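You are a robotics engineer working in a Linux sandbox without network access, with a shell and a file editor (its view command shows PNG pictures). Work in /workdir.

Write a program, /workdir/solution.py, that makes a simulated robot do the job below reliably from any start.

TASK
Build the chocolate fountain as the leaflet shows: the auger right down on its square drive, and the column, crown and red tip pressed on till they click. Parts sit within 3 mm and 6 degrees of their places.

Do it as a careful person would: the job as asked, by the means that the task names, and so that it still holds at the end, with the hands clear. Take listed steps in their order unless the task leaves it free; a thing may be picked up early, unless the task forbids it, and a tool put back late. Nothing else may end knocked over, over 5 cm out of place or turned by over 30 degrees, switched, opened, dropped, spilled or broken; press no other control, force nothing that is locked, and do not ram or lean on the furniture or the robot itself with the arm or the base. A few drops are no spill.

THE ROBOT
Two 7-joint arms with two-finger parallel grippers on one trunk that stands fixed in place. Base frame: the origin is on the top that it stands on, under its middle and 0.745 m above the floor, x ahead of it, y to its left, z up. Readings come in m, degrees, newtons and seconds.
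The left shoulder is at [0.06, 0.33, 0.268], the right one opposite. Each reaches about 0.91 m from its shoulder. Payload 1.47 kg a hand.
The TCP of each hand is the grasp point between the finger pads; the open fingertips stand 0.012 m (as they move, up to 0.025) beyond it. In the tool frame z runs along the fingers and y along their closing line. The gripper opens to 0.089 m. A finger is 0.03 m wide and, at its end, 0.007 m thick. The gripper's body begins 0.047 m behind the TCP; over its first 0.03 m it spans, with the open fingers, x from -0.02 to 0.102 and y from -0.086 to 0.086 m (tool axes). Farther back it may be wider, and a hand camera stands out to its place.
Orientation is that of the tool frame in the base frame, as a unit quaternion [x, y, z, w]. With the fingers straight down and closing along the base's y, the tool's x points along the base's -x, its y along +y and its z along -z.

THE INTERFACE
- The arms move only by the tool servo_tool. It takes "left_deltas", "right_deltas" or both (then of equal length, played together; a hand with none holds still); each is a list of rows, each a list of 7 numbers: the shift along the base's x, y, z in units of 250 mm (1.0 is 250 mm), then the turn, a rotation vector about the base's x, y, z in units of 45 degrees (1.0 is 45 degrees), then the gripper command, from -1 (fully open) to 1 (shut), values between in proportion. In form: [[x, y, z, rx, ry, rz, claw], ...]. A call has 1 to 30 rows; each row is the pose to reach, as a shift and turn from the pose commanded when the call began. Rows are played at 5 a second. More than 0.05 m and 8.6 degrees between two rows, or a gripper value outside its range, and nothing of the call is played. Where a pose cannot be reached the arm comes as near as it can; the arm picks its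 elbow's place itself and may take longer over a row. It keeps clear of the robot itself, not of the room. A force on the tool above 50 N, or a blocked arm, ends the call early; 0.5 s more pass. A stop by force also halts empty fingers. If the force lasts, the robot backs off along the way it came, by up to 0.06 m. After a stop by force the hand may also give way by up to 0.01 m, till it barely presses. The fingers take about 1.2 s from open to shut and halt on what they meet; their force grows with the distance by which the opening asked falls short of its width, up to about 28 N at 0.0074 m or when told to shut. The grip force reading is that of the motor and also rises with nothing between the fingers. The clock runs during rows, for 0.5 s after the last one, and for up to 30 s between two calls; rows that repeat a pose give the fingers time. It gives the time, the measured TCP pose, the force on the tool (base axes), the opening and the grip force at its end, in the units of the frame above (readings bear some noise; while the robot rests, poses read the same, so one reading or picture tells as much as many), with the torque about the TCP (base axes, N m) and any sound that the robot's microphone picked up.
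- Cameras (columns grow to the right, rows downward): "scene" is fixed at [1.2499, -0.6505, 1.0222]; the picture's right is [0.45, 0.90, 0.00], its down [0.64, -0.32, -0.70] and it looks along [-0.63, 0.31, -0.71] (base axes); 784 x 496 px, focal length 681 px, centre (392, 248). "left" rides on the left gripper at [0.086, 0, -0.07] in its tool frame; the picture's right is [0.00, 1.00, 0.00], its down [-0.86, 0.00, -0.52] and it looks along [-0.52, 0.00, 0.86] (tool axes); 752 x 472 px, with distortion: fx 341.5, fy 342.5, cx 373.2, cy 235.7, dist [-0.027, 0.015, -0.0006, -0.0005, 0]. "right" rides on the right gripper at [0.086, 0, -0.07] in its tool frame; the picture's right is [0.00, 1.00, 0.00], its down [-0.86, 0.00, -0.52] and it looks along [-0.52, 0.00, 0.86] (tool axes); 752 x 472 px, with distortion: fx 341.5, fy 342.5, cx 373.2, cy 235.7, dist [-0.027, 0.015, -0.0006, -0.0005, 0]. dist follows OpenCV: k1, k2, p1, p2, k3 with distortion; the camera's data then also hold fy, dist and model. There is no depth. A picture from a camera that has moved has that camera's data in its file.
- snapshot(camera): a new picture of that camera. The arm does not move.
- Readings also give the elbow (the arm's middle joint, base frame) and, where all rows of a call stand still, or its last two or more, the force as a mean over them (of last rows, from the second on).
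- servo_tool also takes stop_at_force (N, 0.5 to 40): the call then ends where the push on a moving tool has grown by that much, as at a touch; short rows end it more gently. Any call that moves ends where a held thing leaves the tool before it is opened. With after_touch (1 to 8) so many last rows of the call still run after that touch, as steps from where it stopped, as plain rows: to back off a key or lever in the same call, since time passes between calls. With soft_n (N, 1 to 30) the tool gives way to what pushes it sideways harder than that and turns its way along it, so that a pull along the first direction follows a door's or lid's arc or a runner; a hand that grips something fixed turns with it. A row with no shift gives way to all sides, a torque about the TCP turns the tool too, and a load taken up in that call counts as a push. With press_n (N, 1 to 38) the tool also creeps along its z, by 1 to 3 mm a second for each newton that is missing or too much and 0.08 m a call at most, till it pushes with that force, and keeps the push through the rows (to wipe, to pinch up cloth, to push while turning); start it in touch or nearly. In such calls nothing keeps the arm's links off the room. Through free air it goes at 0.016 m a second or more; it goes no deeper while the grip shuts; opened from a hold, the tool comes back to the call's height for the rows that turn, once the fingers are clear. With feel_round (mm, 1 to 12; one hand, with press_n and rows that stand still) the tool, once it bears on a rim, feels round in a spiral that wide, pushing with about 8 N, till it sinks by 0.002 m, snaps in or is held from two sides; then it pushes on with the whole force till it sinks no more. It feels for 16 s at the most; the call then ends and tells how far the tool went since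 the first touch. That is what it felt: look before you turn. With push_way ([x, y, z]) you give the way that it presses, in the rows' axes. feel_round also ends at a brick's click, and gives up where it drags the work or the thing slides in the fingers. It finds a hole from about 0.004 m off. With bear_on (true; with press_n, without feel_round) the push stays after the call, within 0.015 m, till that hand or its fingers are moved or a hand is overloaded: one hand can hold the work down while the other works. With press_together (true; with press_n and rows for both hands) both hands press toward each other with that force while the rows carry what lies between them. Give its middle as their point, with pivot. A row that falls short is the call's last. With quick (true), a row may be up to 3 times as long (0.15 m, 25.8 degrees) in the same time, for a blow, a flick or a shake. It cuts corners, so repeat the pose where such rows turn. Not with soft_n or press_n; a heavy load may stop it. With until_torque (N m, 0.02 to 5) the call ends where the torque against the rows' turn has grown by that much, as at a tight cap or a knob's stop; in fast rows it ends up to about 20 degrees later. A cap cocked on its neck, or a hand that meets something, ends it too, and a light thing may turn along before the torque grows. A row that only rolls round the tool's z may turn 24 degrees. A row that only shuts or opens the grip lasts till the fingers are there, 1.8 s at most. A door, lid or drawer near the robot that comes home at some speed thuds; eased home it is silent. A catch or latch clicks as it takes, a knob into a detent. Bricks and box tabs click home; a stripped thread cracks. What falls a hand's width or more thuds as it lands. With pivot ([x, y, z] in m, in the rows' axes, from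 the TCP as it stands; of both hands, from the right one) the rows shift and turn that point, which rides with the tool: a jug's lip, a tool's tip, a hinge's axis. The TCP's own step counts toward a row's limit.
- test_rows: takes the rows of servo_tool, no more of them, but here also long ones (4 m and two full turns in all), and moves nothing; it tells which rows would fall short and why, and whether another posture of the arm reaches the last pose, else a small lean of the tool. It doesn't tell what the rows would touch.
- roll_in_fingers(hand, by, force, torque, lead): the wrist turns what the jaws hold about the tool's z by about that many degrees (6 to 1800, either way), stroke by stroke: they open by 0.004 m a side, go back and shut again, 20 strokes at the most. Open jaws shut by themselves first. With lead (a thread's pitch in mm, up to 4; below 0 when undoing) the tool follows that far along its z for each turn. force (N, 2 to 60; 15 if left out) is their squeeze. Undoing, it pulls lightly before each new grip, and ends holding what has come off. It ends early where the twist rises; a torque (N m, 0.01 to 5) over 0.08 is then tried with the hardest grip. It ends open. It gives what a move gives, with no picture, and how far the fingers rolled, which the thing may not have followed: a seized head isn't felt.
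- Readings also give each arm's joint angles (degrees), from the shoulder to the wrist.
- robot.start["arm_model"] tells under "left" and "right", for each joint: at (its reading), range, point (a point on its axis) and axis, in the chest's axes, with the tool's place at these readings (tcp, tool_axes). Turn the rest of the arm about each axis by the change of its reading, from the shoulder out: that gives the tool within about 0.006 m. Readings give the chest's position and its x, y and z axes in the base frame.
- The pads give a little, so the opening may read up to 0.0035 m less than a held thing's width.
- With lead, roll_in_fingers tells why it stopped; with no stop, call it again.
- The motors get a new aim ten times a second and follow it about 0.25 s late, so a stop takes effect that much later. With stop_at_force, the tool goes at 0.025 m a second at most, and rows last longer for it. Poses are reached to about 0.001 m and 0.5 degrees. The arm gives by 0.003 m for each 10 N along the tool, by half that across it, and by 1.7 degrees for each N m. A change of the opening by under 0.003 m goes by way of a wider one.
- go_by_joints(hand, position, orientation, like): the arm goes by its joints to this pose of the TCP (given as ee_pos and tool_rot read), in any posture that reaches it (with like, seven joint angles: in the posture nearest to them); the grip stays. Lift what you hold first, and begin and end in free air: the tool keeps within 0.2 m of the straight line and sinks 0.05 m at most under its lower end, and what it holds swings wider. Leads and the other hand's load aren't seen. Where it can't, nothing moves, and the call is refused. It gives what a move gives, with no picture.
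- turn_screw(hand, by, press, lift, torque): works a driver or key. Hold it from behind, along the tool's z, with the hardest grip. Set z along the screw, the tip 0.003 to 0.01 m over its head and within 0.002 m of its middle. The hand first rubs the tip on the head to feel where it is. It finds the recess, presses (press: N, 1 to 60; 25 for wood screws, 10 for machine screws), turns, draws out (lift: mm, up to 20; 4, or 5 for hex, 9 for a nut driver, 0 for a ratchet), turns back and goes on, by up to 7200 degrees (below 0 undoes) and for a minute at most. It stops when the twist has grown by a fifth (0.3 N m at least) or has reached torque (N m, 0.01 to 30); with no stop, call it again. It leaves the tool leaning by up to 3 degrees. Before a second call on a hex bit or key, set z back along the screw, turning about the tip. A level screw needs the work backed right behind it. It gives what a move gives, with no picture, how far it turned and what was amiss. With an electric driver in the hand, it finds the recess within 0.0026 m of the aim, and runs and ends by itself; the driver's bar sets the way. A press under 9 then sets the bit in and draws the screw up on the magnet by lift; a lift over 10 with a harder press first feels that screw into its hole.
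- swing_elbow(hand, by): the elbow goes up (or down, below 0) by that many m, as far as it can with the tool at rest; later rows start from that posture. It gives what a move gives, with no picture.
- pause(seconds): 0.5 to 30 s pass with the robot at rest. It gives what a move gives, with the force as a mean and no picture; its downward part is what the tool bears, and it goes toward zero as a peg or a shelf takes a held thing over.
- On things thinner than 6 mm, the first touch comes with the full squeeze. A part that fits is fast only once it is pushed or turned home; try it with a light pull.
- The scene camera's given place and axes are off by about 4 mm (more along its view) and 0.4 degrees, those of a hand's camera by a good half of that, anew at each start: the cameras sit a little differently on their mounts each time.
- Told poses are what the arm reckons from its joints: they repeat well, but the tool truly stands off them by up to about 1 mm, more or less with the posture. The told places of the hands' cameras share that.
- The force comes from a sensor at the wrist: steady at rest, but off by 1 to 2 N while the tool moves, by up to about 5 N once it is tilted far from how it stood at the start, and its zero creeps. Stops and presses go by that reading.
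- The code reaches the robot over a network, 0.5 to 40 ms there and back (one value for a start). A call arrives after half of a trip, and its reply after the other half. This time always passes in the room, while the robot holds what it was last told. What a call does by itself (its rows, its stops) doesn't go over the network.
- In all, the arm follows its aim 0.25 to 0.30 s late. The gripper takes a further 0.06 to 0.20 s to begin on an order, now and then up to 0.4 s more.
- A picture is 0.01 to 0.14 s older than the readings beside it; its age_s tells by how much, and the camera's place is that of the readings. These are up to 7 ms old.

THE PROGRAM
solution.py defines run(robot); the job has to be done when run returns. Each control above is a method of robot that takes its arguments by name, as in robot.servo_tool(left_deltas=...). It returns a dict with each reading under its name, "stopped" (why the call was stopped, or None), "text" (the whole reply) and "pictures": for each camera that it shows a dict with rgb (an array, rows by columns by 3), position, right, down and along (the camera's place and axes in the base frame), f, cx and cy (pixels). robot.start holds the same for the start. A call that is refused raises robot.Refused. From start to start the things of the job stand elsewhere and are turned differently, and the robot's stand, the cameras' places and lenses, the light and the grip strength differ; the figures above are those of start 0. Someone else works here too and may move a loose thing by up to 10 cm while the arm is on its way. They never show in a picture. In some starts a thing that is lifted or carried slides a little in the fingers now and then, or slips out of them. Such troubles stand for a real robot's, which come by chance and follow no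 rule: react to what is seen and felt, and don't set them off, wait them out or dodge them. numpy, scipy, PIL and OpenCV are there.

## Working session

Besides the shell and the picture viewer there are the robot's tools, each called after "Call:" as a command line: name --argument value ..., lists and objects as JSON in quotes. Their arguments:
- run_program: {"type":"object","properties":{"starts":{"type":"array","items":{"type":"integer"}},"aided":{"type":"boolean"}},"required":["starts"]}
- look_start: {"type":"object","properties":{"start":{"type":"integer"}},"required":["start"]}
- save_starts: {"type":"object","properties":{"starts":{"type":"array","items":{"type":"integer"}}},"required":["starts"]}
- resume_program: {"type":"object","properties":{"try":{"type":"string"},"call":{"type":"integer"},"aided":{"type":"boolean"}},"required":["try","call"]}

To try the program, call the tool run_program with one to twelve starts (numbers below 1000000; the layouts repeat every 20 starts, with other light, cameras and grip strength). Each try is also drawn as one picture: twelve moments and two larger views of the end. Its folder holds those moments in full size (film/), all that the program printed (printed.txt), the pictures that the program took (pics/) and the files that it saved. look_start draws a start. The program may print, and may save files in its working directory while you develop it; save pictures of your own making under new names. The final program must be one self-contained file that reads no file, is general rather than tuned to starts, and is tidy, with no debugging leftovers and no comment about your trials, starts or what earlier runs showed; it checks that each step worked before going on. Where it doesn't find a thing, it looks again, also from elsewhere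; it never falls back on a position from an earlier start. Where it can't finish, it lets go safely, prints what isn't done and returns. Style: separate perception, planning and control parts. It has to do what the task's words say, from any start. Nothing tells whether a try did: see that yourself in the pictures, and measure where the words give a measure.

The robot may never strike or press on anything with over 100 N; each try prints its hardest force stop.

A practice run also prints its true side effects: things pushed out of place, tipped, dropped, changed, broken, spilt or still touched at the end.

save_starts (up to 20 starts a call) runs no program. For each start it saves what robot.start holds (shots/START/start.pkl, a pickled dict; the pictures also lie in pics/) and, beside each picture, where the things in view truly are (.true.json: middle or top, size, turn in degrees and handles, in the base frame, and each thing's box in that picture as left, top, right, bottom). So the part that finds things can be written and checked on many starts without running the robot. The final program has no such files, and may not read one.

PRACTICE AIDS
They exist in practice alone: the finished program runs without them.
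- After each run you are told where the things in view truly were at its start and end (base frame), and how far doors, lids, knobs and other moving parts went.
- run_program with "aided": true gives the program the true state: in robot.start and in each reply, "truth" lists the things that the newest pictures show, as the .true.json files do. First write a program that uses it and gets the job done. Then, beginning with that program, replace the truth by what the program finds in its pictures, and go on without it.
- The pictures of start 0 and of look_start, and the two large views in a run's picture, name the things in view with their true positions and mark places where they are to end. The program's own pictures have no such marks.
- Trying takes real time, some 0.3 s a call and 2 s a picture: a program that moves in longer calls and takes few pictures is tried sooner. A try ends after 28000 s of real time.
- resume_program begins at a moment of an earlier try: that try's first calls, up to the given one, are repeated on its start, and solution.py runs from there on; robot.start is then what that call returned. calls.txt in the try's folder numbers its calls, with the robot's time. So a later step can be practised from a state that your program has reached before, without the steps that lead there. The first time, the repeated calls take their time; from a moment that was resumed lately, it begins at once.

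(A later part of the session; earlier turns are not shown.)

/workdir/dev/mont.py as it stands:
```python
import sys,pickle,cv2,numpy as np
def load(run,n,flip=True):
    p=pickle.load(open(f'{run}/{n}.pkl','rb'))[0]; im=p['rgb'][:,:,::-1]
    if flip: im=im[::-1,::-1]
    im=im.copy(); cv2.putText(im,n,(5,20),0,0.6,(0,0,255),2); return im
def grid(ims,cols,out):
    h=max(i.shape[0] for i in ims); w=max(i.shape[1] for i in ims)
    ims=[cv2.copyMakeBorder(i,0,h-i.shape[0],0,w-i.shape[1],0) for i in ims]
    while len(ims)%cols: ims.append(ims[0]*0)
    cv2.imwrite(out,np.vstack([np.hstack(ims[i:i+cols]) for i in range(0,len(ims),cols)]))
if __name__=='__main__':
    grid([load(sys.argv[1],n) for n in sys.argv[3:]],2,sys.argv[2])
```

```bash
cd /workdir && cat src/c_planning.py
```

```text
# ======================================================================================================
# Planning
# ======================================================================================================

@dataclass(frozen=True)
class Hold:
    """How a kind of part is gripped.

    width: between the fingers; gap: what they open beyond that; height: of the pads' lowest corner over the foot;
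    pitches: leans of the hand with which the part can be put on the fountain, the best first.
    """
    width: float
    gap: float
    height: float
    pitches: tuple


RING_PITCHES = (42, 45)
HOLDS = {COLUMN: Hold(30 * MM, 20 * MM, 138 * MM, (10, 0, 18, -10)),
         AUGER: Hold(12 * MM, 26 * MM, 149 * MM, (10, 0, 20, 30)),
         SPACER: Hold(42 * MM, 20 * MM, 4 * MM, RING_PITCHES),
         LARGE_TIER: Hold(42 * MM, 20 * MM, 16 * MM, RING_PITCHES),
         MEDIUM_TIER: Hold(42 * MM, 20 * MM, 16 * MM, RING_PITCHES),
         SMALL_TIER: Hold(42 * MM, 20 * MM, 16 * MM, RING_PITCHES),
         CROWN: Hold(56 * MM, 20 * MM, 6 * MM, (0, 15, -15, 30)),
         TIP: Hold(18 * MM, 20 * MM, 6.5 * MM, (0, 15, -15, 30))}
LET_GO = 10 * MM
ANY_PITCH = (0, 15, -15, 30, -30, 42, -42, 52, -52, 62)


@dataclass(frozen=True)
class Step:
    """A step of the leaflet: the part, and how high above the bowl's foot its own foot sits and first meets."""
    shape: Shape
    seat: float
    entry: float
    clicks: bool = False


STEPS = [Step(COLUMN, 54 * MM, 74 * MM, clicks=True), Step(AUGER, 54 * MM, 216 * MM),
         Step(SPACER, 74 * MM, 216 * MM), Step(LARGE_TIER, 92 * MM, 216 * MM),
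         Step(SPACER, 118 * MM, 216 * MM), Step(MEDIUM_TIER, 136 * MM, 216 * MM),
         Step(SPACER, 162 * MM, 216 * MM), Step(SMALL_TIER, 180 * MM, 216 * MM),
         Step(CROWN, 208 * MM, 216 * MM, clicks=True), Step(TIP, 222 * MM, 232 * MM, clicks=True)]

SHOULDER = np.array([0.06, -0.33, 0.268])
HOME = Pose(np.array([0.33, -0.36, 0.38]), attitude(100, 0))
TURNING_PLACES = [(0.36, -0.36), (0.36, -0.15), (0.62, -0.40)]
PARKED = np.array([0.27, 0.26, 0.42])
POSTS = [(SHOULDER[:2], 0.075, 0.2), ((0.05, 0.0), 0.06, 0.9), (PARKED[:2], 0.14, 0.9)]


def posture(poses):
    """For each pose: the joint angles, elbow and wrist of the arm with its elbow up, and how much reach is left."""
    upper, fore, upper_bend, fore_bend = 0.2977, 0.3512, 10.16, 12.75
    at, axes = np.array([pose.at for pose in poses]), np.array([pose.axes for pose in poses])
    x, z = axes[..., 0], axes[..., 2]
    forearm = unit((at - SHOULDER) * [1, 1, 0])
    for _ in range(8):
        offset = unit(forearm - z * (forearm * z).sum(1, keepdims=True))
        wrist = at - 0.247 * z - 0.076 * offset
        line = wrist - SHOULDER
        out, span = unit(line * [1, 1, 0]), np.linalg.norm(line, axis=1)
        slope = np.arcsin(line[:, 2] / span)
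        at_shoulder, at_wrist = (np.arccos(np.clip((a * a + span ** 2 - b * b) / (2 * a * span), -1, 1))
                                 for a, b in ((upper, fore), (fore, upper)))
        fore_slope = slope - at_wrist - np.radians(fore_bend)
        forearm = out * np.cos(fore_slope)[:, None] + UP * np.sin(fore_slope)[:, None]
    elbow = SHOULDER + upper * (out * np.cos(slope + at_shoulder)[:, None] + UP * np.sin(slope + at_shoulder)[:, None])

    def signed(a, b, about):
        return np.degrees(np.arctan2((np.cross(a, b) * about).sum(1), (a * b).sum(1)))

    lift = 90 - np.degrees(slope + at_shoulder) - upper_bend
    joints = np.c_[heading_of(out), lift, 0 * lift, 90 - lift - np.degrees(fore_slope),
                   signed(np.cross(UP, out), np.cross(forearm, z), forearm),
                   np.degrees(np.arccos((forearm * z).sum(1).clip(-1, 1))), signed(offset, x, z)]
    return joints, elbow, wrist, np.minimum(0.643 - span, np.linalg.norm(line[:, :2], axis=1) - 0.10)


def ease(joints, reach):
    """How far postures are from the arm's limits, in degrees (3 mm of reach count as one)."""
    low, high = np.array([-150, -105, -1, 0, -150, 14, -162]), np.array([120, 105, 1, 175, 150, 160, 162])
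    return np.minimum(np.delete(np.minimum(joints - low, high - joints), 2, 1).min(1), reach / (3 * MM))


@lru_cache(maxsize=None)
def hand_points(opening, spacing):
    """Points on the fingers, the gripper's body and the camera, in the tool's frame."""
    bodies = [(corners[::2], corners[1] - corners[0]) for corners in finger_links(opening)]
    for outline, half in (([(-20, -47), (20, -47), (32, -80), (35, -125), (-35, -125), (-32, -80)], 50),
                          ([(-32, -80), (-56, -80), (-56, -117), (-32, -117)], 18),
                          ([(76, -76), (96, -64), (106, -83), (86, -95), (35, -120), (35, -100)], 45)):
        bodies.append(([(x * MM, -half * MM, z * MM) for x, z in outline], np.array([0, 2 * half * MM, 0])))
    return np.vstack([along_outline(outline, spacing) + share * depth for outline, depth in bodies
                      for share in np.linspace(0, 1, int(length(depth) / spacing) + 2)])


@dataclass(frozen=True)
class World:
    """What is known of the table: the bowl, how many steps are done, and what else stands about."""
    board: Board = Board((0, 0), 0, (0, 0))
    leaflet: Leaflet = Leaflet((9, 9), 0)
    base: Thing = None
    done: int = 0
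    loose: tuple = ()
    fixed: tuple = ()

    def seated(self, step):
        return Thing(step.shape, self.base.point(step.seat), self.base.axis)

    @cached_property
    def fountain(self):
        return [self.base, *map(self.seated, STEPS[:self.done])] if self.base else []

    @property
    def things(self):
        return [*self.fountain, *self.loose, *self.fixed]

    def without(self, thing):
        return replace(self, loose=tuple(other for other in self.loose if other is not thing))

    def with_loose(self, thing):
        return replace(self, loose=(*self.loose, thing))

    def distance(self, points, things):
        """From each point to the nearest of these things, the leaflet and the robot's own parts, up to FAR."""
        nearest = self.leaflet.beyond(points)
        for centre, radius, height in POSTS:
            beside = np.linalg.norm(points[..., :2] - centre, axis=-1) - radius
            nearest = np.minimum(nearest, np.maximum(beside, points[..., 2] - height))
        return np.minimum(nearest, distance_from(things, points))

    def arm_room(self, poses, roll=None):
        """For each pose: the ease of the arm's posture, and the arm's least distance from all things.

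        Given the last joint's present angle, the poses count as a way that the arm goes in one piece.
        """
        joints, elbow, wrist, reach = posture(poses)
        if roll is not None:
            joints[:, 6] = np.unwrap(np.r_[roll, joints[:, 6]], period=360)[1:]
        neck, top = (np.array([pose.at - back * pose.axes[:, 2] for pose in poses]) for back in (0.15, 0.26))
        centres = np.concatenate([np.linspace(a, b, n, axis=1) for a, b, n in
                                  ((neck, top, 5), (top, wrist, 3), (wrist, elbow, 12))], 1)
        radii = np.r_[np.full(5, 0.045), np.full(3, 0.055), np.linspace(0.06, 0.07, 12)]
        room = np.minimum(self.distance(centres, self.things), self.board.above(centres)) - radii
        return ease(joints, reach), room.min(1)


def carried(points, poses):
    return np.array([pose.outward(points) for pose in poses])


def subdivide(poses, step, angle):
    """The poses, with more put between them so that no step or turn is greater than this."""
    fine = [poses[0]]
    for a, b in zip(poses, poses[1:]):
        swing = Rotation.from_matrix(b.axes @ a.axes.T).as_rotvec()
        count = int(max(length(b.at - a.at) / step, np.degrees(length(swing)) / angle) - 1e-6) + 1
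        fine += [Pose(a.at + (b.at - a.at) * k / count, turn(swing * k / count) @ a.axes) for k in range(1, count + 1)]
    return fine


@dataclass(frozen=True)
class Approach:
    """A pose at a thing, the pose from which the hand goes straight there, and the fingers' opening.

    slack: the least room to spare on that way, below 0 where it won't do; merit: from 0 to 2, where there is plenty.
    """
    pose: Pose
    hover: Pose
    opening: float
    slack: float
    merit: float


def approach(world, pose, hover, opening, close_by):
    """Judges the way from hover to pose, on which the hand may pass the things close_by narrowly."""
    poses = subdivide([hover, pose], 0.02, 8)
    comfort, room = (values.min() for values in world.arm_room(poses))
    points = carried(hand_points(round(opening, 3), 9 * MM), poses)
    clear = world.distance(points, [thing for thing in world.things if thing not in close_by]).min()
    narrow = min(distance_from(close_by, points).min(), world.board.above(points).min())
    slack = min(comfort * 2 * MM, room - 8 * MM, clear - 3.5 * MM, 2 * (narrow - 1.4 * MM))
    merit = min(clear / 0.02, 1) + 0.6 * min(comfort / 25, 1) + 0.4 * min(room / 0.025, 1)
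    return Approach(pose, hover, opening, slack, merit)


def best_first(ways):
    return sorted((way for way in ways if way.slack >= 0), key=lambda way: -way.merit)


def grip_pose(thing, heading, pitch, roll=0.0, higher=0.0, shorter=0.0):
    """The tool's pose for gripping the thing; the angles count as if the thing stood upright."""
    hold, axes, side = HOLDS[thing.shape], attitude(heading, pitch, roll), 1 if pitch >= 0 else -1
    back = 15 * MM * max(1 - abs(pitch) / 50, 0.16) + shorter
    corner = UP * (hold.height + higher) - side * level(heading) * back
    upright = Pose(thing.foot + corner - axes @ [side * 15 * MM, 0, fingertip(hold.width)], axes)
    return upright.turned(turn_onto(UP, thing.axis), thing.foot)


HEADINGS = np.arange(0, 360, 15)


def grips(world, thing, pitches):
    """The ways to grip a loose thing with these pitches, from above or along the fingers, the best first."""
    hold, found = HOLDS[thing.shape], []
    for rank, pitch in enumerate(pitches):
        poses = [grip_pose(thing, heading, pitch) for heading in HEADINGS]
        for pose, comfort, room in zip(poses, *world.arm_room(poses)):
            for cost, gap, way in ((0, hold.gap, UP), (0.2, hold.gap / 2, UP), (0.3, hold.gap / 2, -pose.axes[:, 2])):
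                if comfort < 0 or room < 0:
                    break
                grip = approach(world, pose, pose.shifted(0.06 * way), hold.width + gap, [thing])
                found.append(replace(grip, merit=grip.merit - cost - 0.08 * rank))
                if grip.slack > 6 * MM:
                    break
        found = best_first(found)
        if found and found[0].merit > 1.7:
            break
    return found


def squeezed_grips(world, thing):
    """The roomiest grips, be they shallow or slanted, for a thing that is hemmed in."""
    def grip(values):
        pose, hold = grip_pose(thing, *values), HOLDS[thing.shape]
        return approach(world, pose, pose.shifted(0.06 * UP), hold.width + hold.gap / 2, [thing])

    bounds = ([(0, 360), pitches, (-8, 8), (0, 6 * MM), (0, 5 * MM)] for pitches in ((0, 62), (-62, -1)))
    return best_first(grip(differential_evolution(lambda values: -grip(values).slack, bound, maxiter=30, popsize=8,
                                                  tol=0, seed=0, polish=False).x) for bound in bounds)


def any_grips(world, thing):
    return grips(world, thing, ANY_PITCH) or squeezed_grips(world, thing)


def pitch_of(held):
    """The hand's pitch at which the held thing stands upright."""
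    return np.degrees(np.arctan2(-held.axis[0], -held.axis[2]))


def bring(held, goal, axes):
    """The tool's pose, as near these axes as may be, that brings a held thing (in the tool's frame) to the goal."""
    axes = turn_onto(axes @ held.axis, goal.axis) @ axes
    return Pose(goal.foot - axes @ held.foot, axes)


def placings(world, held, goal, rise, headings=HEADINGS, close_by=()):
    """The ways to lower a held thing to the goal from this much higher and to let go there, the best first."""
    poses = [bring(held, goal, attitude(heading, pitch_of(held))) for heading in headings]
    return best_first(approach(world, pose, pose.shifted(rise * UP), HOLDS[held.shape].width + LET_GO, close_by)
                      for pose, comfort in zip(poses, world.arm_room(poses)[0]) if comfort >= 0)


def release_height(world, held):
    """How high above the bowl's foot the held part is let go: at its seat, unless the fingers can't go so low."""
    step = STEPS[world.done]
    if step.shape is not AUGER:
        return step.seat
    pads = np.vstack(finger_links(HOLDS[AUGER].width)[:2])
    return max(step.seat, step.entry + 3 * MM - ((pads - held.foot) @ held.axis).min())


def fittings(world, held, headings=HEADINGS):
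    """The ways to put the held part on the fountain, from just above all that stands there."""
    pitches, leeway = HOLDS[held.shape].pitches, 50 if held.shape is AUGER else 8
    if held.shape is not STEPS[world.done].shape or not min(pitches) - leeway < pitch_of(held) < max(pitches) + leeway:
        return []
    top = max(thing.foot[2] + thing.shape.height for thing in world.fountain)
    goal = Thing(held.shape, world.base.point(release_height(world, held)), world.base.axis)
    return placings(world, held, goal, top + 14 * MM - goal.foot[2], headings, world.fountain[1:])


def touches(world, opening, height):
    """The ways to bring upright fingertips down to this height on the fountain's axis."""
    poses = [Pose(world.base.point(height + fingertip(opening)), attitude(heading, 0)) for heading in HEADINGS]
    judged = [approach(world, pose.shifted(0.012 * UP), pose.shifted(0.03 * UP), opening, world.fountain) for pose in poses]
    return best_first(replace(way, pose=pose) for way, pose in zip(judged, poses))


def world_at(world, thing):
    """The world as it will be when this loose part's turn comes, at the latest."""
    turn_of = {step.shape: number for number, step in enumerate(STEPS)}
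    later = [other for other in world.loose if turn_of[other.shape] > turn_of[thing.shape]]
    return replace(world, done=max(turn_of[thing.shape], world.done), loose=(thing, *later))


def barred_later(world):
    """A loose part that is easier to grip now than it will be with the column in the way, and its grips."""
    for thing in world.loose:
        if thing.shape not in (COLUMN, AUGER):
            later = max((grip.merit for grip in grips(world_at(world, thing), thing, ANY_PITCH)), default=0)
            options = any_grips(world, thing) if later < 1 else []
            if options and options[0].merit > later + 0.2:
                return thing, options
    return None, []


def next_pick(world):
    """The loose part for the next step and its grips. Failing good ones for putting it on, any will do to move it."""
    shape = STEPS[world.done].shape
    parts = [thing for thing in world.loose if thing.shape is shape]
    offers = [(thing, grips(world, thing, HOLDS[shape].pitches), 0.5) for thing in parts]
    if not any(options and options[0].merit > 1 for _, options, _ in offers):
        offers += [(thing, grips(world, thing, ANY_PITCH), 0) for thing in parts]
    if not any(options for _, options, _ in offers):
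        offers += [(thing, squeezed_grips(world, thing), 0) for thing in parts]
    return max((offer for offer in offers if offer[1]), key=lambda offer: offer[1][0].merit + offer[2],
               default=(None, []))[:2]


def as_let_go(held):
    """Where the held part will stand, in the tool's frame, if it is let go as upright and as low as the hand allows.

    None if it might topple from there.
    """
    shape, skin, hand = held.shape, skin_points(held), hand_points(HOLDS[held.shape].width, 9 * MM)
    topples_at, offers = np.degrees(np.arctan2(shape.foot_radius, shape.height / 2)), []
    for lean in np.arange(0, topples_at, 2):
        up = turn([0, -np.copysign(np.radians(lean), pitch_of(held)), 0]) @ held.axis
        lowest = (skin @ up).min()
        floor = min(lowest, (hand @ up).min() - 3 * MM, -0.26 * up[2] - 0.07)
        risk = lean / topples_at + (lowest - floor) / (15 * MM)
        offers.append((risk, Thing(shape, held.middle - up * (held.middle @ up - floor), up)))
    risk, standing = min(offers, key=lambda offer: offer[0])
    return standing if risk < 0.95 else None


def free_spots(world, held, near):
    """Ways to stand the held part on the board where it can be gripped well when its turn comes, the best first."""
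    shape, places = held.shape, ground_grid(*WORKSPACE, 0.025).reshape(-1, 3) + UP * Board.HEIGHT
    if shape is AUGER:
        return [way for cup in world.fixed if cup.shape is CUP
                for way in placings(world, held, Thing(AUGER, cup.foot), CUP.height + 12 * MM)]
    places = places[world.board.beyond(places)[0] < -shape.foot_radius - 0.012]
    gap = np.min([np.linalg.norm((places - thing.middle)[:, :2], axis=1) - thing.shape.radius
                  for thing in world.things], 0) - shape.radius
    marks = np.where(gap > 0.008, gap.clip(0, 0.05) - 0.04 * np.linalg.norm(places - near, axis=1), -np.inf)
    found = []
    for k in peaks(marks, places, 0.03, 40):
        thing = Thing(shape, places[k])
        ways = placings(world, held, thing, 0.04)[:3]
        again = grips(world_at(world, thing), thing, HOLDS[shape].pitches) if ways else []
        found += [replace(way, merit=way.merit + (again[0].merit if again else -1)) for way in ways]
        if any(way.merit > 3.5 for way in found):
            break
    return best_first(found)


def glide(stances, step=0.02, angle=8):
    """Poses along (x, y, z, heading, pitch, roll) waypoints, no more than this step and angle apart."""
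    fine = [stances[0]]
    for a, b in zip(stances, stances[1:]):
        count = int(np.ceil(max(length(b[:3] - a[:3]) / step, length(b[3:] - a[3:]) / angle) - 0.01))
        fine += list(np.linspace(a, b, count + 1)[1:])
    fine = np.array(fine)
    axes = Rotation.from_euler('ZYX', fine[:, 3:] * [1, -1, 1], degrees=True).as_matrix() @ FINGERS_DOWN
    return [Pose(stance[:3], frame) for stance, frame in zip(fine, axes)]


def passable(world, poses, roll, points, margin):
    """Whether the arm can go along the poses with these points clear by the margin; near the ends less will do."""
    comfort, room = world.arm_room(poses, roll)
    if comfort.min() < min(comfort[0], comfort[-1], 0) - 3 or comfort[-1] < -3:
        return False
    swept = carried(points, poses)
    clear = np.minimum(world.distance(swept, world.things), world.board.above(swept)).min(1)
    gone = np.r_[0, np.cumsum(np.linalg.norm(np.diff(swept, axis=0), axis=2).max(1))]
    for needed, values in ((margin, clear), (0.6 * margin, room)):
        near_ends = np.minimum(values[0] + 0.1 * (gone - 0.06).clip(0), values[-1] + 0.1 * (gone[-1] - gone - 0.06).clip(0))
        if (values < np.minimum(needed, near_ends - 3 * MM)).any():
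            return False
    return True


def effort(stances):
    """About how many rows the way along these waypoints takes."""
    steps = np.diff(stances, axis=0)
    return (np.maximum(np.linalg.norm(steps[:, :3], axis=1) / 0.02, np.linalg.norm(steps[:, 3:], axis=1) / 7) + 2).sum()


def route(world, start, goal, roll, points, margin):
    """Poses along a short clear way to the goal: a plain one, or else one with its corners moved. None if there is none."""
    a, b = (np.r_[pose.at, attitude_angles(pose.axes)] for pose in (start, goal))
    swing, low = (b[3] - a[3] + 180) % 360 - 180, max(a[2], b[2])
    options = []
    for turning in (swing, swing - np.copysign(360, swing)):
        b = np.r_[b[:3], a[3] + turning, b[4:]]
        for z in np.arange(low, max(low, 0.42) + 0.04, 0.04):
            up, down = (np.r_[end[:2], z, end[3:]] for end in (a, b))
            options += [[a, up, down, b], [a, (up + b) / 2 + np.r_[0, 0, z - b[2], 0, 0, 0] / 2, b]]
            for place in TURNING_PLACES:
                first, second = (np.r_[place, z, end[3:]] for end in (a, b))
                options += [[a, up, (first + second) / 2, down, b], [a, up, first, second, down, b],
                            [a, first, second, b]]
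    options, random = sorted(options, key=effort), np.random.default_rng(0)
    options += [[a, *(stances[1:-1] + random.normal(size=(len(stances) - 2, 6)) * [0.05, 0.05, 0.01, 20, 10, 0]), stances[-1]]
                for stances in options for _ in range(2)]
    for stances in options:
        if passable(world, glide(stances), roll, points, margin):
            return [pose for p, q in zip(stances, stances[1:]) if length(p - q) > 1e-4 for pose in glide([p, q], 0.04)]
    return None


def camera_at(place, heading, pitch):
    axes = attitude(heading, pitch)
    return Pose(np.array(place) - axes @ CAMERA, axes)


ROUNDS_OF_LOOKS = [
    [camera_at((0.64, -0.13, 0.40), 180, -12), camera_at((0.70, -0.42, 0.38), 100, -8),
     camera_at((0.50, -0.43, 0.33), 90, 22), camera_at((0.26, -0.36, 0.40), 70, 0),
     camera_at((0.36, -0.12, 0.40), 100, -28)],
    [camera_at((0.36, -0.16, 0.39), 200, -20), camera_at((0.42, -0.14, 0.36), 270, -10),
     camera_at((0.68, -0.14, 0.36), 270, -10), camera_at((0.62, -0.30, 0.38), 45, 5),
     camera_at((0.42, -0.34, 0.38), 150, -15)]]
```

```bash
cd /workdir && cat src/d_control.py
```

```text
# ======================================================================================================
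# Control
# ======================================================================================================

class Setback(Exception):
    """Something went otherwise than planned, and the table has to be looked over again."""


class Unfinished(Exception):
    """The job can't be finished."""


STIFFNESS = np.array([5000.0, 5000.0, 2000.0])
NUDGES = np.array([(0, 0), (0, 0), (-1.5, 0), (1.5, 0), (0, 1.5), (0, -1.5), (-3, 0), (3, 0)]) * MM


class Arm:
    """One arm: its latest readings, and its moves, which all count from the pose last read."""

    def __init__(self, robot, hand):
        self.robot, self.hand, self.claw, self.clicks = robot, hand, -1.0, 0
        self.note(robot.start)

    def note(self, reply):
        at, quaternion, self.force, self.joints, self.elbow, self.opening = (
            np.array(reply[f'{self.hand}_{name}'])
            for name in ('ee_pos', 'tool_rot', 'force', 'joint angles', 'elbow', 'grip_width'))
        self.pose, self.stopped = Pose(at, Rotation.from_quat(quaternion).as_matrix()), reply['stopped']
        self.clicks += 'snap' in str(reply.get('heard'))

    def play(self, poses, **options):
        """Goes through the poses, one to a row, and tells whether it came to the end of them."""
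        while poses:
            poses = subdivide([self.pose, *poses], 0.047, 8.3)[1:]
            rows = [[*((pose.at - self.pose.at) / 0.25),
                     *(Rotation.from_matrix(pose.axes @ self.pose.axes.T).as_rotvec(degrees=True) / 45), self.claw]
                    for pose in poses[:30]]
            self.note(self.robot.servo_tool(**{f'{self.hand}_deltas': np.array(rows).tolist()}, **options))
            if self.stopped:
                return False
            poses = poses[30:]
        return True

    def move(self, pose, step=0.02):
        """Goes straight to the pose and comes to rest."""
        return self.play([*subdivide([self.pose, pose], step, 6)[1:], pose])

    def feel(self, pose, force, slow_for=0.0):
        """Goes straight toward the pose till something pushes back with this force, creeping over the last part."""
        way = pose.at - self.pose.at
        creep_from = pose.shifted(-unit(way) * min(slow_for, length(way)))
        poses = subdivide([self.pose, creep_from], 6 * MM, 4)[1:] + subdivide([creep_from, pose], 1.5 * MM, 4)[1:]
        return self.play(poses, stop_at_force=force)

    def set_opening(self, opening):
        self.claw = float(np.clip(1 - 2 * opening / OPEN, -1, 1))
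        self.play([self.pose])

    def ease_off(self, free):
        """Gives way till the force is about the one read in free air."""
        for _ in range(2):
            push = self.force - free
            if length(push) > 3.5:
                self.move(self.pose.shifted(0.85 * push / STIFFNESS))

    def raise_elbow(self):
        """Brings the arm back toward the upright plane that the plans count on."""
        if posture([self.pose])[1][0, 2] - self.elbow[2] > 0.012:
            self.note(self.robot.swing_elbow(hand=self.hand, by=0.3))


def park_left_arm(robot):
    """Takes the left hand out of the way, keeping the turn of its wrist."""
    arm, shoulder = Arm(robot, 'left'), SHOULDER * [1, -1, 1]
    swing = heading_of(PARKED - shoulder) - heading_of(arm.pose.at - shoulder)
    arm.play([arm.pose.shifted(0.04 * UP), Pose(PARKED, turn(np.radians(swing) * UP) @ arm.pose.axes)])


class Job:
    """Builds the fountain step by step, looking and feeling before it goes on."""

    def __init__(self, robot):
        self.robot, self.arm, self.mount, self.world = robot, Arm(robot, 'right'), Mount(), World()
        self.held = None        # the part in the fingers, in the tool's frame
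        self.way_out = None     # while the hand is down at something: the pose from which it came
        self.auger_heading = 0.0

    # ---- looking ----

    def look(self):
        picture = self.robot.snapshot(camera='right')['pictures']['right']
        return View(picture, self.arm.pose, float(self.arm.opening), self.mount)

    def survey(self):
        """Looks the table over from several sides, and from further ones while a part is missing."""
        views, found = [], []
        for poses in ROUNDS_OF_LOOKS:
            views += [self.look() for pose in poses if self.travel(pose, OPEN)]
            base = find_base(views, self.mount) if views else None
            if not base or base.support < BASE.proof:
                continue
            if self.world.base is None:
                self.world = World(*find_ground(views, base))
            self.world = replace(self.world, base=settled(base))
            found += find_things(self.missing(found), views, self.world.board, [*self.world.fountain, *found])
            if set(self.missing(found)) <= {PEG}:
                break
        if self.world.base is None:
            raise Unfinished('the bowl is nowhere to be seen')
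        base, *found = calibrate([self.world.base, *found], views, self.mount)
        if self.world.done < 2 and not (self.held and self.held.shape is AUGER):
            found += [auger_in(cup, views, [base, *found]) for cup in found if cup.shape is CUP]
        self.world = replace(self.world, base=base, loose=tuple(thing for thing in found if thing.shape in HOLDS),
                             fixed=self.world.fixed or tuple(thing for thing in found if thing.shape not in HOLDS))

    def missing(self, found):
        """The shapes that should stand about on the table and aren't among these things."""
        shapes = [step.shape for step in STEPS[self.world.done:]] + [CUP, PEG]
        for thing in [*found, *([self.held] if self.held else [])]:
            if thing.shape in shapes:
                shapes.remove(thing.shape)
        return [shape for shape in shapes if shape is not AUGER]

    def sight(self, thing, spread):
        """Looks at a loose thing from near by and notes where it truly is."""
        view, rest = self.look(), self.world.without(thing)
        seen = locate(resting_belief(thing, spread), [view], rest.things)
        if seen.support < 0.9 * thing.shape.proof:
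            raise Setback(f'the {thing.shape.name} is not where it was')
        seen = settled(seen)
        self.world = rest.with_loose(seen)
        return seen

    # ---- moving ----

    def check_grip(self):
        if self.held and self.arm.opening < HOLDS[self.held.shape].width - 5 * MM:
            shape, self.held = self.held.shape, None
            self.arm.set_opening(HOLDS[shape].width + LET_GO)
            raise Setback(f'the {shape.name} is not in the fingers')

    def travel(self, goal, opening, margin=20 * MM):
        """Goes to the goal by a clear way, if there is one, and tells whether it is there."""
        if self.held:
            points = np.vstack([hand_points(HOLDS[self.held.shape].width, 0.02), skin_points(self.held)])
        else:
            points = hand_points(round(max(opening, float(self.arm.opening)), 2), 0.02)
        poses = route(self.world, self.arm.pose, goal, self.arm.joints[6], points, margin)
        if poses is None:
            return False
        if not self.held:
            self.arm.claw = 1 - 2 * opening / OPEN
        arrived = self.arm.play([*poses, goal])
        self.check_grip()
        if arrived:
            self.arm.raise_elbow()
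        return length(self.arm.pose.at - goal.at) < 5 * MM

    def hover(self, ways):
        """Goes to where the best of these ways begins that the hand can get to, with little turning if it may."""
        ways = sorted(ways, key=lambda way: -way.merit - 0.02 * np.trace(way.hover.axes.T @ self.arm.pose.axes))
        for margin in (20 * MM, 6 * MM):
            for way in ways[:6]:
                if self.travel(way.hover, way.opening, margin):
                    self.way_out = way.hover
                    return way
        raise Setback('the hand finds no way there')

    def come_out(self):
        """Goes back up the way it came down; an empty hand also draws back a little."""
        if self.way_out:
            rise = max(self.way_out.at[2] - self.arm.pose.at[2], 0)
            aside = (self.way_out.at - self.arm.pose.at) * [1, 1, 0]
            self.arm.move(self.arm.pose.shifted(rise * UP + aside * (length(aside) > 0.015)))
            self.way_out = None
        self.check_grip()

    def let_go(self):
        thing, self.held = self.held.outward(self.arm.pose), None
        self.arm.set_opening(HOLDS[thing.shape].width + LET_GO)
        return thing

    # ---- taking and setting down ----

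    def take(self, thing, ways):
        """Grips a loose part and lifts it."""
        grip = self.hover(ways)
        planned = thing
        for spread in (5 * MM, 2.5 * MM):
            thing = self.sight(thing, spread)
            if length(thing.middle - planned.middle) > 8 * MM or angle_between(thing.axis, planned.axis) > 8:
                return self.come_out()
            pose = grip.pose.turned(turn_onto(planned.axis, thing.axis), planned.middle).shifted(thing.middle - planned.middle)
            if length(pose.at - self.arm.pose.at) > 0.02:
                self.arm.move(Pose(pose.at + grip.hover.at - grip.pose.at, pose.axes))
            if length(pose.at - self.arm.pose.at) > 1 * MM and not self.arm.feel(pose, 5):
                raise Setback(f'the hand met something on its way to the {thing.shape.name}')
        self.arm.set_opening(0)
        held, self.world = thing.inward(self.arm.pose), self.world.without(thing)
        self.held = centred(held)
        self.auger_heading = attitude_angles(self.arm.pose.axes)[0]
        self.check_grip()
        if self.arm.opening > HOLDS[thing.shape].width + 5 * MM:
            self.let_go()
            raise Setback(f'the fingers closed on something wider than the {thing.shape.name}')
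        self.come_out()

    def set_down(self):
        """Stands the held part on a free spot of the board."""
        standing = as_let_go(self.held)
        way = self.hover(free_spots(self.world, standing, self.arm.pose.at) if standing else [])
        goal = standing.outward(way.pose)
        self.held = find_in_hand(self.held, self.look(), self.world.things)
        pose = bring(as_let_go(self.held) or standing, goal, way.pose.axes)
        self.arm.move(Pose(pose.at + way.hover.at - way.pose.at, pose.axes))
        free = self.arm.force
        self.arm.feel(pose.shifted(-5 * MM * UP), 3, slow_for=9 * MM)
        self.check_grip()
        if self.arm.pose.at[2] > pose.at[2] + 5 * MM:
            raise Setback(f'something stands where the {goal.shape.name} was to be set down')
        self.arm.ease_off(free)
        self.let_go()
        self.world = self.world.with_loose(goal)
        self.come_out()

    # ---- building ----

    def line_up(self, height, nudge):
        """Looks at the held part and the fountain together, and brings the part over its place at this height.

        The nudge is added to that place, along the camera's heading and across it.
        """
        view, world = self.look(), self.world
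        self.held = find_in_hand(self.held, view, world.things)
        others = [self.held.outward(view.tool), *world.loose, *world.fixed]
        (base, *_), sureness = find_fountain(world.fountain, view, others)
        if sureness < 0.25:
            raise Setback('the fountain is not where it was')
        self.world = world = replace(world, base=replace(base, foot=np.r_[base.foot[:2], Board.HEIGHT]))
        place, heading = base.point(height), attitude_angles(view.tool.axes)[0]
        if self.held.shape is TIP:
            auger = world.seated(STEPS[1])
            stub = locate(Belief(auger, (0.5 * MM, 0.5 * MM, 0.3 * MM), 0.4), [view], [*world.fountain[2:], *others])
            place[:2] = stub.point(AUGER.height)[:2]
        place += nudge @ [level(heading), level(heading + 90)]
        self.arm.move(bring(self.held, Thing(self.held.shape, place), self.arm.pose.axes))
        self.check_grip()

    def height_of_held(self):
        return self.held.outward(self.arm.pose).foot[2] - self.world.base.foot[2]

    def lower(self, height, force, free, slow_for=0.0):
        """Lowers the held part to this height, giving way sideways where it is guided. Tells if it got there."""
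        for _ in range(4):
            before = self.height_of_held()
            self.arm.feel(self.arm.pose.shifted((height - before) * UP), force, slow_for)
            self.check_grip()
            sideways = (self.arm.force - free) * [1, 1, 0]
            if length(sideways) > 2:
                self.arm.move(self.arm.pose.shifted(sideways / STIFFNESS))
            if self.height_of_held() < height + 1.5 * MM:
                return True
            if self.height_of_held() > before - 1 * MM:
                break
        return False

    def go_home(self, step):
        """Takes the held part from just above the fountain down to its seat, and tells whether it got there."""
        free, clicks = self.arm.force, self.arm.clicks
        inside = max(step.entry - 10 * MM, step.seat + 4 * MM)
        home = self.lower(inside, 4, free, slow_for=step.entry + 3 * MM - inside)
        if step.clicks:
            for force in (10, 14) if home or self.arm.clicks > clicks else ():
                reach = max(self.height_of_held() - step.seat + 9 * MM, 2 * MM)
                self.arm.feel(self.arm.pose.shifted(-reach * UP), force, slow_for=reach)
                if self.arm.clicks > clicks:
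                    break
            home = self.arm.clicks > clicks
        elif home and step.shape is AUGER:
            self.lower(release_height(self.world, self.held), 4, free)
        elif home:
            home = self.lower(step.seat + 4 * MM, 5, free)
            self.arm.feel(self.arm.pose.shifted(-9 * MM * UP), 3, slow_for=9 * MM)
        self.arm.ease_off(free)
        self.check_grip()
        return home

    def put_on(self, ways):
        """Puts the held part on the fountain, trying round about its place if it meets an edge."""
        step = STEPS[self.world.done]
        self.hover(ways)
        for nudge in NUDGES:
            self.line_up(min(self.height_of_held(), step.entry + 14 * MM), nudge)
            if self.go_home(step):
                self.let_go()
                return self.finish_step()
            self.arm.move(self.arm.pose.shifted((step.entry + 14 * MM - self.height_of_held()) * UP))
            self.check_grip()
        raise Setback(f'the {step.shape.name} does not go on')

    def finish_step(self):
        """Sees to it that the part which has been let go on the fountain is home, and counts the step as done."""
        step, world = STEPS[self.world.done], self.world
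        if step.shape is not AUGER:
            seen = locate(Belief(world.seated(step), (1 * MM, 1 * MM, 3 * MM), 0.5), [self.look()], world.things)
            if seen.support < 0.25 or abs(seen.foot[2] - world.seated(step).foot[2]) > 4 * MM:
                raise Setback(f'the {step.shape.name} does not show in its place')
        self.come_out()
        self.world = replace(world, done=world.done + 1)
        if step.shape is AUGER:
            self.seat_auger()

    def feel_top(self, step, opening):
        """Sets the fingertips on the top of this step's part; tells how much too high it is, and the free force."""
        top = step.seat + step.shape.height
        way = self.hover(touches(self.world, opening, top))
        self.arm.set_opening(opening)
        free = self.arm.force
        if self.arm.feel(way.pose.shifted(-6 * MM * UP), 3, slow_for=20 * MM):
            self.world = replace(self.world, done=self.world.done - 1)
            raise Setback(f'the {step.shape.name} is not on the fountain')
        return self.arm.pose.at[2] - way.pose.at[2], free

    def seat_auger(self):
        """Feels whether the auger is down on its drive; if not, turns it by its stub till it drops."""
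        for twist in (70, -70, 70, None):
            high, _ = self.feel_top(STEPS[1], 0)
            at_top = self.arm.pose
            self.come_out()
            if high < 3 * MM:
                return
            if twist is None:
                raise Unfinished('the auger does not drop onto its drive')
            self.arm.set_opening(24 * MM)
            self.arm.feel(at_top.shifted(-8 * MM * UP), 5)
            self.arm.set_opening(0)
            twist *= np.sign(self.arm.joints[6]) or 1
            self.arm.play([self.arm.pose.turned(turn(np.radians(angle) * UP), self.arm.pose.at)
                           for angle in np.linspace(0, twist, 20)], press_n=4)
            self.arm.set_opening(24 * MM)
            self.arm.move(self.arm.pose.shifted(0.04 * UP))

    # ---- the whole ----

    def act(self):
        """Does the next thing that brings the job forward."""
        if self.held:
            quarters = self.auger_heading + np.arange(4) * 90
            ways = fittings(self.world, self.held, quarters) if self.held.shape is AUGER else []
            ways = ways or fittings(self.world, self.held)
            return self.put_on(ways) if ways else self.set_down()
        thing, ways = barred_later(self.world) if self.world.done == 0 else (None, [])
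        if not ways:
            thing, ways = next_pick(self.world)
        if not ways:
            raise Setback(f'no {STEPS[self.world.done].shape.name} is to be seen within reach')
        self.take(thing, ways)

    def build(self):
        setbacks, stale = 0, True
        for _ in range(120):
            if self.world.done == len(STEPS):
                return
            try:
                if stale:
                    self.come_out()
                    if self.held:
                        self.set_down()
                    self.survey()
                stale = False
                self.act()
            except Setback as setback:
                print(f'Looking again: {setback}.')
                setbacks, stale = setbacks + 1, True
                if setbacks > 3:
                    raise Unfinished(setback)
        raise Unfinished('it takes too many moves')

    def withdraw(self):
        """Sets down whatever is still held and takes the hand clear."""
        for _ in range(3):
            try:
                self.come_out()
                if self.held:
                    self.set_down()
                self.travel(HOME, OPEN)
                return
            except Setback as setback:
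                print(f'While withdrawing: {setback}.')


def run(robot):
    park_left_arm(robot)
    job = Job(robot)
    try:
        job.build()
    except (Unfinished, robot.Refused) as reason:
        left = ', '.join(step.shape.name for step in STEPS[job.world.done:])
        print(f'Not finished: {reason}. Still to be put on: {left or "nothing"}.')
    else:
        print('The fountain is built.')
    job.withdraw()
```

```bash
cd /workdir && cat dev/hooks.py; cat dev/ed.py; cat dev/u.py; cat dev/drops.py
```

```text
# ---------------------------------------------------------------- dev hooks (not in the final file)
import time as _time, pickle as _pickle, traceback as _tb, sys as _sys
np.set_printoptions(precision=1, suppress=True, linewidth=250)
_L = open('log.txt', 'w'); _S = dict(t=0, n=0, calls=0, truth=None, w0=_time.time(), job=None)
_NM = {'white auger': AUGER, 'brown spacer': SPACER, 'large fountain tier': LARGE_TIER, 'medium fountain tier': MEDIUM_TIER, 'small fountain tier': SMALL_TIER,
       'fountain column': COLUMN, 'copper crown': CROWN, 'red auger tip': TIP, 'chocolate fountain base': BASE}
def _log(*a):
    print('%5.1f #%d' % (_S['t'], _S['calls']), *a, file=_L, flush=True)
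def _th(t):
    if t is None: return 'None'
    s = '%s@%s t%.1f s%.2f' % (t.shape.name, t.foot * 1e3, t.tilt, t.support)
    tr = [x for x in (_S['truth'] or []) if _NM.get(x['name']) is t.shape]
    if tr:
        x = min(tr, key=lambda x: length(t.middle - x['centre'])); s += ' err%s tt%d' % ((t.middle - x['centre']) * 1e3, x['tilt'])
    return s
def _caller(k=2):
    f = _sys._getframe(k); out = []
    while f and len(out) < 3:
        if not f.f_code.co_name.startswith(('_', '<')) and f.f_code.co_name not in ('play', 'act', 'build', 'run'): out.append(f.f_code.co_name)
        f = f.f_back
    return '<'.join(out)
_note = Arm.note
def _n(self, r):
    _note(self, r)
    if r is self.robot.start: return
    _S['t'] = r['time_s']; _S['calls'] += 1; j = _S['job']
    h = ' foot%s' % (j.held.outward(self.pose).foot * 1e3) if j and j.held else ''
    _log(_caller(), self.pose.at * 1e3, attitude_angles(self.pose.axes), 'F', self.force, 'w%.1f' % (self.opening * 1e3), 'q', self.joints.astype(int).tolist() if 'travel' in _caller() else '', h,
         (r['stopped'] or '')[:70], ('HEARD ' + str(r['heard'])) if r.get('heard') else '')
Arm.note = _n
def _look(self):
    r = self.robot.snapshot(camera='right'); _S['calls'] += 1; _S['truth'] = r.get('truth'); _S['n'] += 1; p = r['pictures']['right']
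    _pickle.dump(dict(pic={k: v for k, v in p.items() if k != 'rgb'}, at=self.arm.pose.at, axes=self.arm.pose.axes, w=float(self.arm.opening), mount=self.mount.error, truth=r.get('truth'),
                      jpg=cv2.imencode('.png', p['rgb'])[1], who=_caller(),
                      held=self.held and (self.held.shape.name, self.held.foot, self.held.axis), done=self.world.done,
                      things=[(t.shape.name, t.foot, t.axis) for t in self.world.things]), open('v%03d.pkl' % _S['n'], 'wb'))
    _log('LOOK', _S['n'], _caller())
    return View(p, self.arm.pose, float(self.arm.opening), self.mount)
Job.look = _look
_locate = locate
def locate(belief, views, *a, **k):
    r = _locate(belief, views, *a, **k)
    if len(views) == 1: _log('   locate', _caller(), _th(r), 'moved', (r.middle - belief.thing.middle) * 1e3, '%.1fdeg' % angle_between(r.axis, belief.thing.axis))
    return r
_ff = find_fountain
def find_fountain(*a):
    r = _ff(*a); _log('   fountain', _th(r[0][0]), [round(float(t.support), 2) for t in r[0]]); return r
_sv = Job.survey
def _survey(self):
    _sv(self); _log('SURVEY mount', self.mount.error[:3] * 1e3, np.degrees(self.mount.error[3:]) * 10, 'done', self.world.done)
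    _S['truth'] = None
    for t in [self.world.base, *self.world.loose, *self.world.fixed]: _log('   ', _th(t))
Job.survey = _survey
_hv = Job.hover
def _hover(self, ways):
    w = _hv(self, ways); _log('HOVER', _caller(), 'k', [x is w for x in ways].index(True), 'merit %.2f slack %.1f' % (w.merit, w.slack * 1e3)); return w
Job.hover = _hover
_si = Setback.__init__
def _sinit(self, *a): _si(self, *a); _log('SETBACK', *a)
Setback.__init__ = _sinit
_ji = Job.__init__
def _jinit(self, robot): _S['job'] = self; _ji(self, robot)
Job.__init__ = _jinit
_run = run
def run(robot):
    try: _run(robot)
    except Exception: _log(_tb.format_exc()); print(_tb.format_exc()[-700:])
    print('t', _S['t'], 'wall %d' % (_time.time() - _S['w0']), 'looks', _S['n'])
import os as _os, re as _re
_START = int((_re.findall(r'start(\d+)', _os.getcwd()) or [0])[-1]); _R = np.random.default_rng(_START); _S['drop'] = False
_play = Arm.play
def _pl(self, poses, **o):
    if _S['drop'] and len(poses) > 3:
        _S['drop'] = False; j = _S['job']; poses = subdivide([self.pose, *poses], 0.047, 8.3)[1:]
        k = int(_R.integers(1, len(poses)))
        if k > 24: _play(self, poses[:k - 20]); poses = poses[k - 20:]; k = 20
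        poses = poses[:k + 4]; wide = 1 - 2 * (HOLDS[j.held.shape].width + 8 * MM) / OPEN
        rows = [[*((p.at - self.pose.at) / 0.25), *(Rotation.from_matrix(p.axes @ self.pose.axes.T).as_rotvec(degrees=True) / 45), wide if i >= k - 2 else 1] for i, p in enumerate(poses)]
        _log('FORCED DROP', j.held.shape.name, 'near', j.held.outward(poses[min(k, len(poses) - 1)]).foot * 1e3)
        self.note(self.robot.servo_tool(right_deltas=np.array(rows).tolist())); _play(self, [self.pose] * 4); self.set_opening(0)
        return False
    return _play(self, poses, **o)
Arm.play = _pl
def _collect(self):
    self.survey()
    while self.world.done < (0, 1, 3, 5)[_START % 4]: self.act()
    for shape in (AUGER, COLUMN, TIP, CROWN, SPACER, SPACER, SPACER, SMALL_TIER, MEDIUM_TIER, LARGE_TIER):
        try:
            for _ in range(2):
                th = [t for t in self.world.loose if t.shape is shape]
                if th and not self.held: self.take(th[0], any_grips(self.world, th[0]))
            if not self.held: continue
            top = max(t.foot[2] + t.shape.height for t in self.world.fountain) + 0.014
            ways = placings(self.world, self.held, Thing(shape, np.r_[self.world.base.foot[:2], top]), 0.001, close_by=self.world.fountain)
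            _S['drop'] = True; self.hover(ways)
        except Setback:
            _S['drop'] = False
            if self.held: self.let_go()
            if th: self.world = self.world.without(th[0])
            self.come_out()
    _log('COLLECTED')
    for poses in ROUNDS_OF_LOOKS: [self.look() for pose in poses if self.travel(pose, OPEN)]
if 1000 <= _START < 2000: Job.build = _collect
A,B,B2,C,D=('/workdir/src/'+n for n in ('a_head.py','b_perception.py','b_perception2.py','c_planning.py','d_control.py'))
def sub(f,a,b,cnt=1):
    s=open(f).read(); assert s.count(a)>=1,(f,a); open(f,'w').write(s.replace(a,b) if cnt==0 else s.replace(a,b,cnt))
def between(f,a,b,new):
    s=open(f).read(); i=s.index(a); j=s.index(b,i+1) if b else len(s); open(f,'w').write(s[:i]+new+s[j:])
import sys,pickle,glob,time,json,types
sys.path.insert(0,'/workdir/dev')
from mont import grid
def src(): return ''.join(open(f).read() for f in sorted(glob.glob('/workdir/src/*.py')))
open('/workdir/tmp/fount.py','w').write(src()); sys.path.insert(0,'/workdir/tmp')
import fount
from fount import *
np.set_printoptions(precision=2,suppress=True,linewidth=200)
CAMAX=np.array([[0,1,0],[-0.856,0,-0.517],[-0.517,0,0.856]]).T
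def mkview(pic,w,mount):
    A=np.array([pic[k] for k in('right','down','along')]).T; R=Rotation.from_matrix(A@CAMAX.T).as_matrix()
    return View(pic,Pose(np.array(pic['position'])-R@CAMERA,R),w,mount)
def old(run,n,w,mount): return mkview(pickle.load(open(f'/workdir/runs/{run}/{n}.pkl','rb'))[0],w,mount)
def draw(v,things,crop=None,size=None,mask=False,others=True,label=None):
    im=(255*(v.rgb[...,::-1]/255)**0.8).astype(np.uint8).copy()
    if mask: im[cv2.morphologyEx(v.fingers.astype(np.uint8),cv2.MORPH_GRADIENT,np.ones((2,2)))>0]=(255,0,255)
    P=[contour(t,v,[o for o in things if o is not t] if others else ())[1] for t in things]
    lo=np.zeros(2,int); hi=v.size; f=1
    if crop is not None:
        t=crop; A=v.project(t.middle+np.array([[a*t.shape.radius,b*t.shape.radius,c*t.shape.height/2] for a in(-1,1) for b in(-1,1) for c in(-1,1)])@np.array([*across(t.axis),t.axis]))
        c=(A.min(0)+A.max(0))/2; h=min((A.max(0)-A.min(0)).max()/2+6,300); lo=(c-h).astype(int); hi=lo+int(2*h); f=size/int(2*h)
        im=cv2.warpAffine(im,np.array([[f,0,(0.5-lo[0])*f-0.5],[0,f,(0.5-lo[1])*f-0.5]]),(size,size),flags=cv2.INTER_CUBIC)
    for p in P:
        for q in ((p-lo+0.5)*f-0.5).clip(-99,9999): cv2.circle(im,(int(q[0]*16),int(q[1]*16)),14,(0,255,0),-1,cv2.LINE_AA,4)
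    im=im[::-1,::-1].copy()
    if label: cv2.putText(im,label,(4,16),0,0.5,(0,0,255),1)
    return im
NAMES={'white auger':AUGER,'brown spacer':SPACER,'large fountain tier':LARGE_TIER,'medium fountain tier':MEDIUM_TIER,'small fountain tier':SMALL_TIER,'fountain column':COLUMN,'copper crown':CROWN,'red auger tip':TIP,'chocolate fountain base':BASE}
def survey(n):
    d=pickle.load(open(f'/workdir/data/survey_{n}.pkl','rb')); m=Mount()
    views=[mkview(v[0],OPEN,m) for v in d['views']]; T={}
    for tl in [d['start']['truth'],d['scene'][1]]+[v[2] for v in d['views']]:
        for t in tl: T[(t['name'],round(t['centre'][0],2),round(t['centre'][1],2))]=t
    return views,m,list(T.values())
def true_thing(t):
    s=NAMES[t['name']]; return Thing(s,np.array(t['centre'])-UP*s.height/2)
ALL=sorted(int(f.split('_')[-1][:-4]) for f in glob.glob('/workdir/data/survey_*.pkl'))
def layout(n):
    T={}
    for f in glob.glob(f'/workdir/shots/{n}/pics/*.true.json'):
        for t in json.load(open(f))['things']: T[(t['name'],round(t['centre'][0],2),round(t['centre'][1],2))]=t
    T=list(T.values()); b=true_thing([t for t in T if t['name']=='chocolate fountain base'][0]); c=b.foot[:2]+[0,0.06]
    B=Board(c,0,(0.62,0.31)); lf=([t for t in T if 'leaflet' in t['name']] or [dict(centre=[0.6,0.12,0],yaw=0)])[0]
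    low=np.array([0,-0.55]); P=ground_grid(low,(1.15,0.2),0.002); L=(P[...,:2]-lf['centre'][:2])@np.array([level(lf['yaw'])[:2],level(lf['yaw']+90)[:2]]).T
    S=Leaflet((np.array(lf['centre'])-0.0965*level(lf['yaw']+90))[:2],lf['yaw']); loose=[]
    for t in T:
        if t['name'] in NAMES and NAMES[t['name']] is not BASE:
            s=NAMES[t['name']]; m=np.array(t['centre']); ax=UP.copy()
            if t['tilt']>2: ax=B.beyond(m)[1]*np.sin(np.radians(t['tilt']))+UP*np.cos(np.radians(t['tilt']))
            th=Thing(s,m-ax*s.height/2,ax)
            if t['tilt']>2: th=Thing(s,th.foot*[1,1,0]+UP*s.foot_radius*np.sin(np.radians(t['tilt'])),ax)
            loose.append(th)
    return World(B,S,b,0,tuple(loose),(Thing(CUP,np.r_[c+[.23,.11],.01]),Thing(PEG,np.r_[c+[-.2,-.11],.01])))
SH={s.name:s for s in (BASE,COLUMN,AUGER,SPACER,LARGE_TIER,MEDIUM_TIER,SMALL_TIER,CROWN,TIP,CUP,PEG)}
def vload(run,n,mount=None):
    d=pickle.load(open(f'/workdir/runs/{run}/v{n:03d}.pkl','rb'))
    if mount is None: mount=Mount(); mount.error=d['mount'].copy()
    v=View(dict(d['pic'],rgb=cv2.imdecode(d['jpg'],1)),Pose(d['at'],d['axes']),d['w'],mount)
    d['things']=[Thing(SH[a],b,c) for a,b,c in d['things']]
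    d['held']=d['held'] and Thing(SH[d['held'][0]],*d['held'][1:])
    d['true']=[true_thing(t) for t in d['truth'] or [] if t['name'] in NAMES and t['tilt']==0 and t['name']!='white auger' and t['foot_top_z'][0]<0.012]
    return v,d
def nviews(run): return len(glob.glob(f'/workdir/runs/{run}/v*.pkl'))
def world_of(run,n):
    v,d=vload(run,n); L=layout(int(run.split('start')[1])%20); T=d['things']; k=1+d['done']
    return replace(L,base=T[0],done=d['done'],loose=tuple(t for t in T[k:] if t.shape in HOLDS),fixed=tuple(t for t in T[k:] if t.shape not in HOLDS)),d
def profile(world,poses,roll,points):
    comfort, room = world.arm_room(poses, roll); swept = carried(points, poses)
    clear = np.minimum(world.distance(swept, world.things), world.board.above(swept)).min(1)
    print(' comfort',comfort.astype(int),'\n room',(room*1e3).astype(int),'\n clear',(clear*1e3).astype(int))
import sys; sys.path.insert(0,'/workdir/dev')
from u import *
def load(run,first=None,count=10):
    n=nviews(run); first=first or n-9; VD=[vload(run,k) for k in range(first,first+count)]; T={}
    for v,d in VD:
        for t in d['truth']:
            if t['name'] in NAMES: T[(t['name'],round(t['centre'][0],2),round(t['centre'][1],2),round(t['centre'][2],2))]=t
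    w,d=world_of(run,first); m=Mount(); V0=[vload(run,k,m)[0] for k in range(1,6)]; b=find_base(V0,m); board,leaf=find_ground(V0,b)
    return [v for v,d in VD],replace(w,board=board,leaflet=leaf,loose=()),list(T.values())
if __name__=='__main__':
    fount.PP['all']=1
    for run in sys.argv[1:]:
        V,w,T=load(run); V=V[:5]
        want=[s.shape for s in STEPS[w.done:] if s.shape is not AUGER]
        up=[t for t in find_things(want,V,w.board,w.things) if t.support>0.55]; print(run,'done',w.done)
        def err(t):
            x=min([x for x in T if NAMES[x['name']] is t.shape] or [dict(centre=[9,9,9],tilt=-1)],key=lambda x:length(t.middle-x['centre'])); return '%s@%s t%.0f s%.2f e%.1f tt%d'%(t.shape.name,np.round(t.middle*1e3),t.tilt,t.support,length(t.middle-x['centre'])*1e3,x['tilt'])
        for t in up: print('  up',err(t)); want.remove(t.shape)
        if w.done<2: want.append(AUGER)
        for s in want:
            t0=time.time(); W=replace(w,loose=tuple(up)); O=W.things; F=find_fallen(s,V,W); F.sort(key=lambda t:-t.support)
            print('  FALLEN',s.name,'%.0fs'%(time.time()-t0),[(np.round(np.array(x['centre'])*1e3).tolist(),x['tilt']) for x in T if NAMES[x['name']] is s])
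            for t in F[:3]: print('       ',err(t),at_rest(t,W,5*MM),convincing(t,V,O))
```

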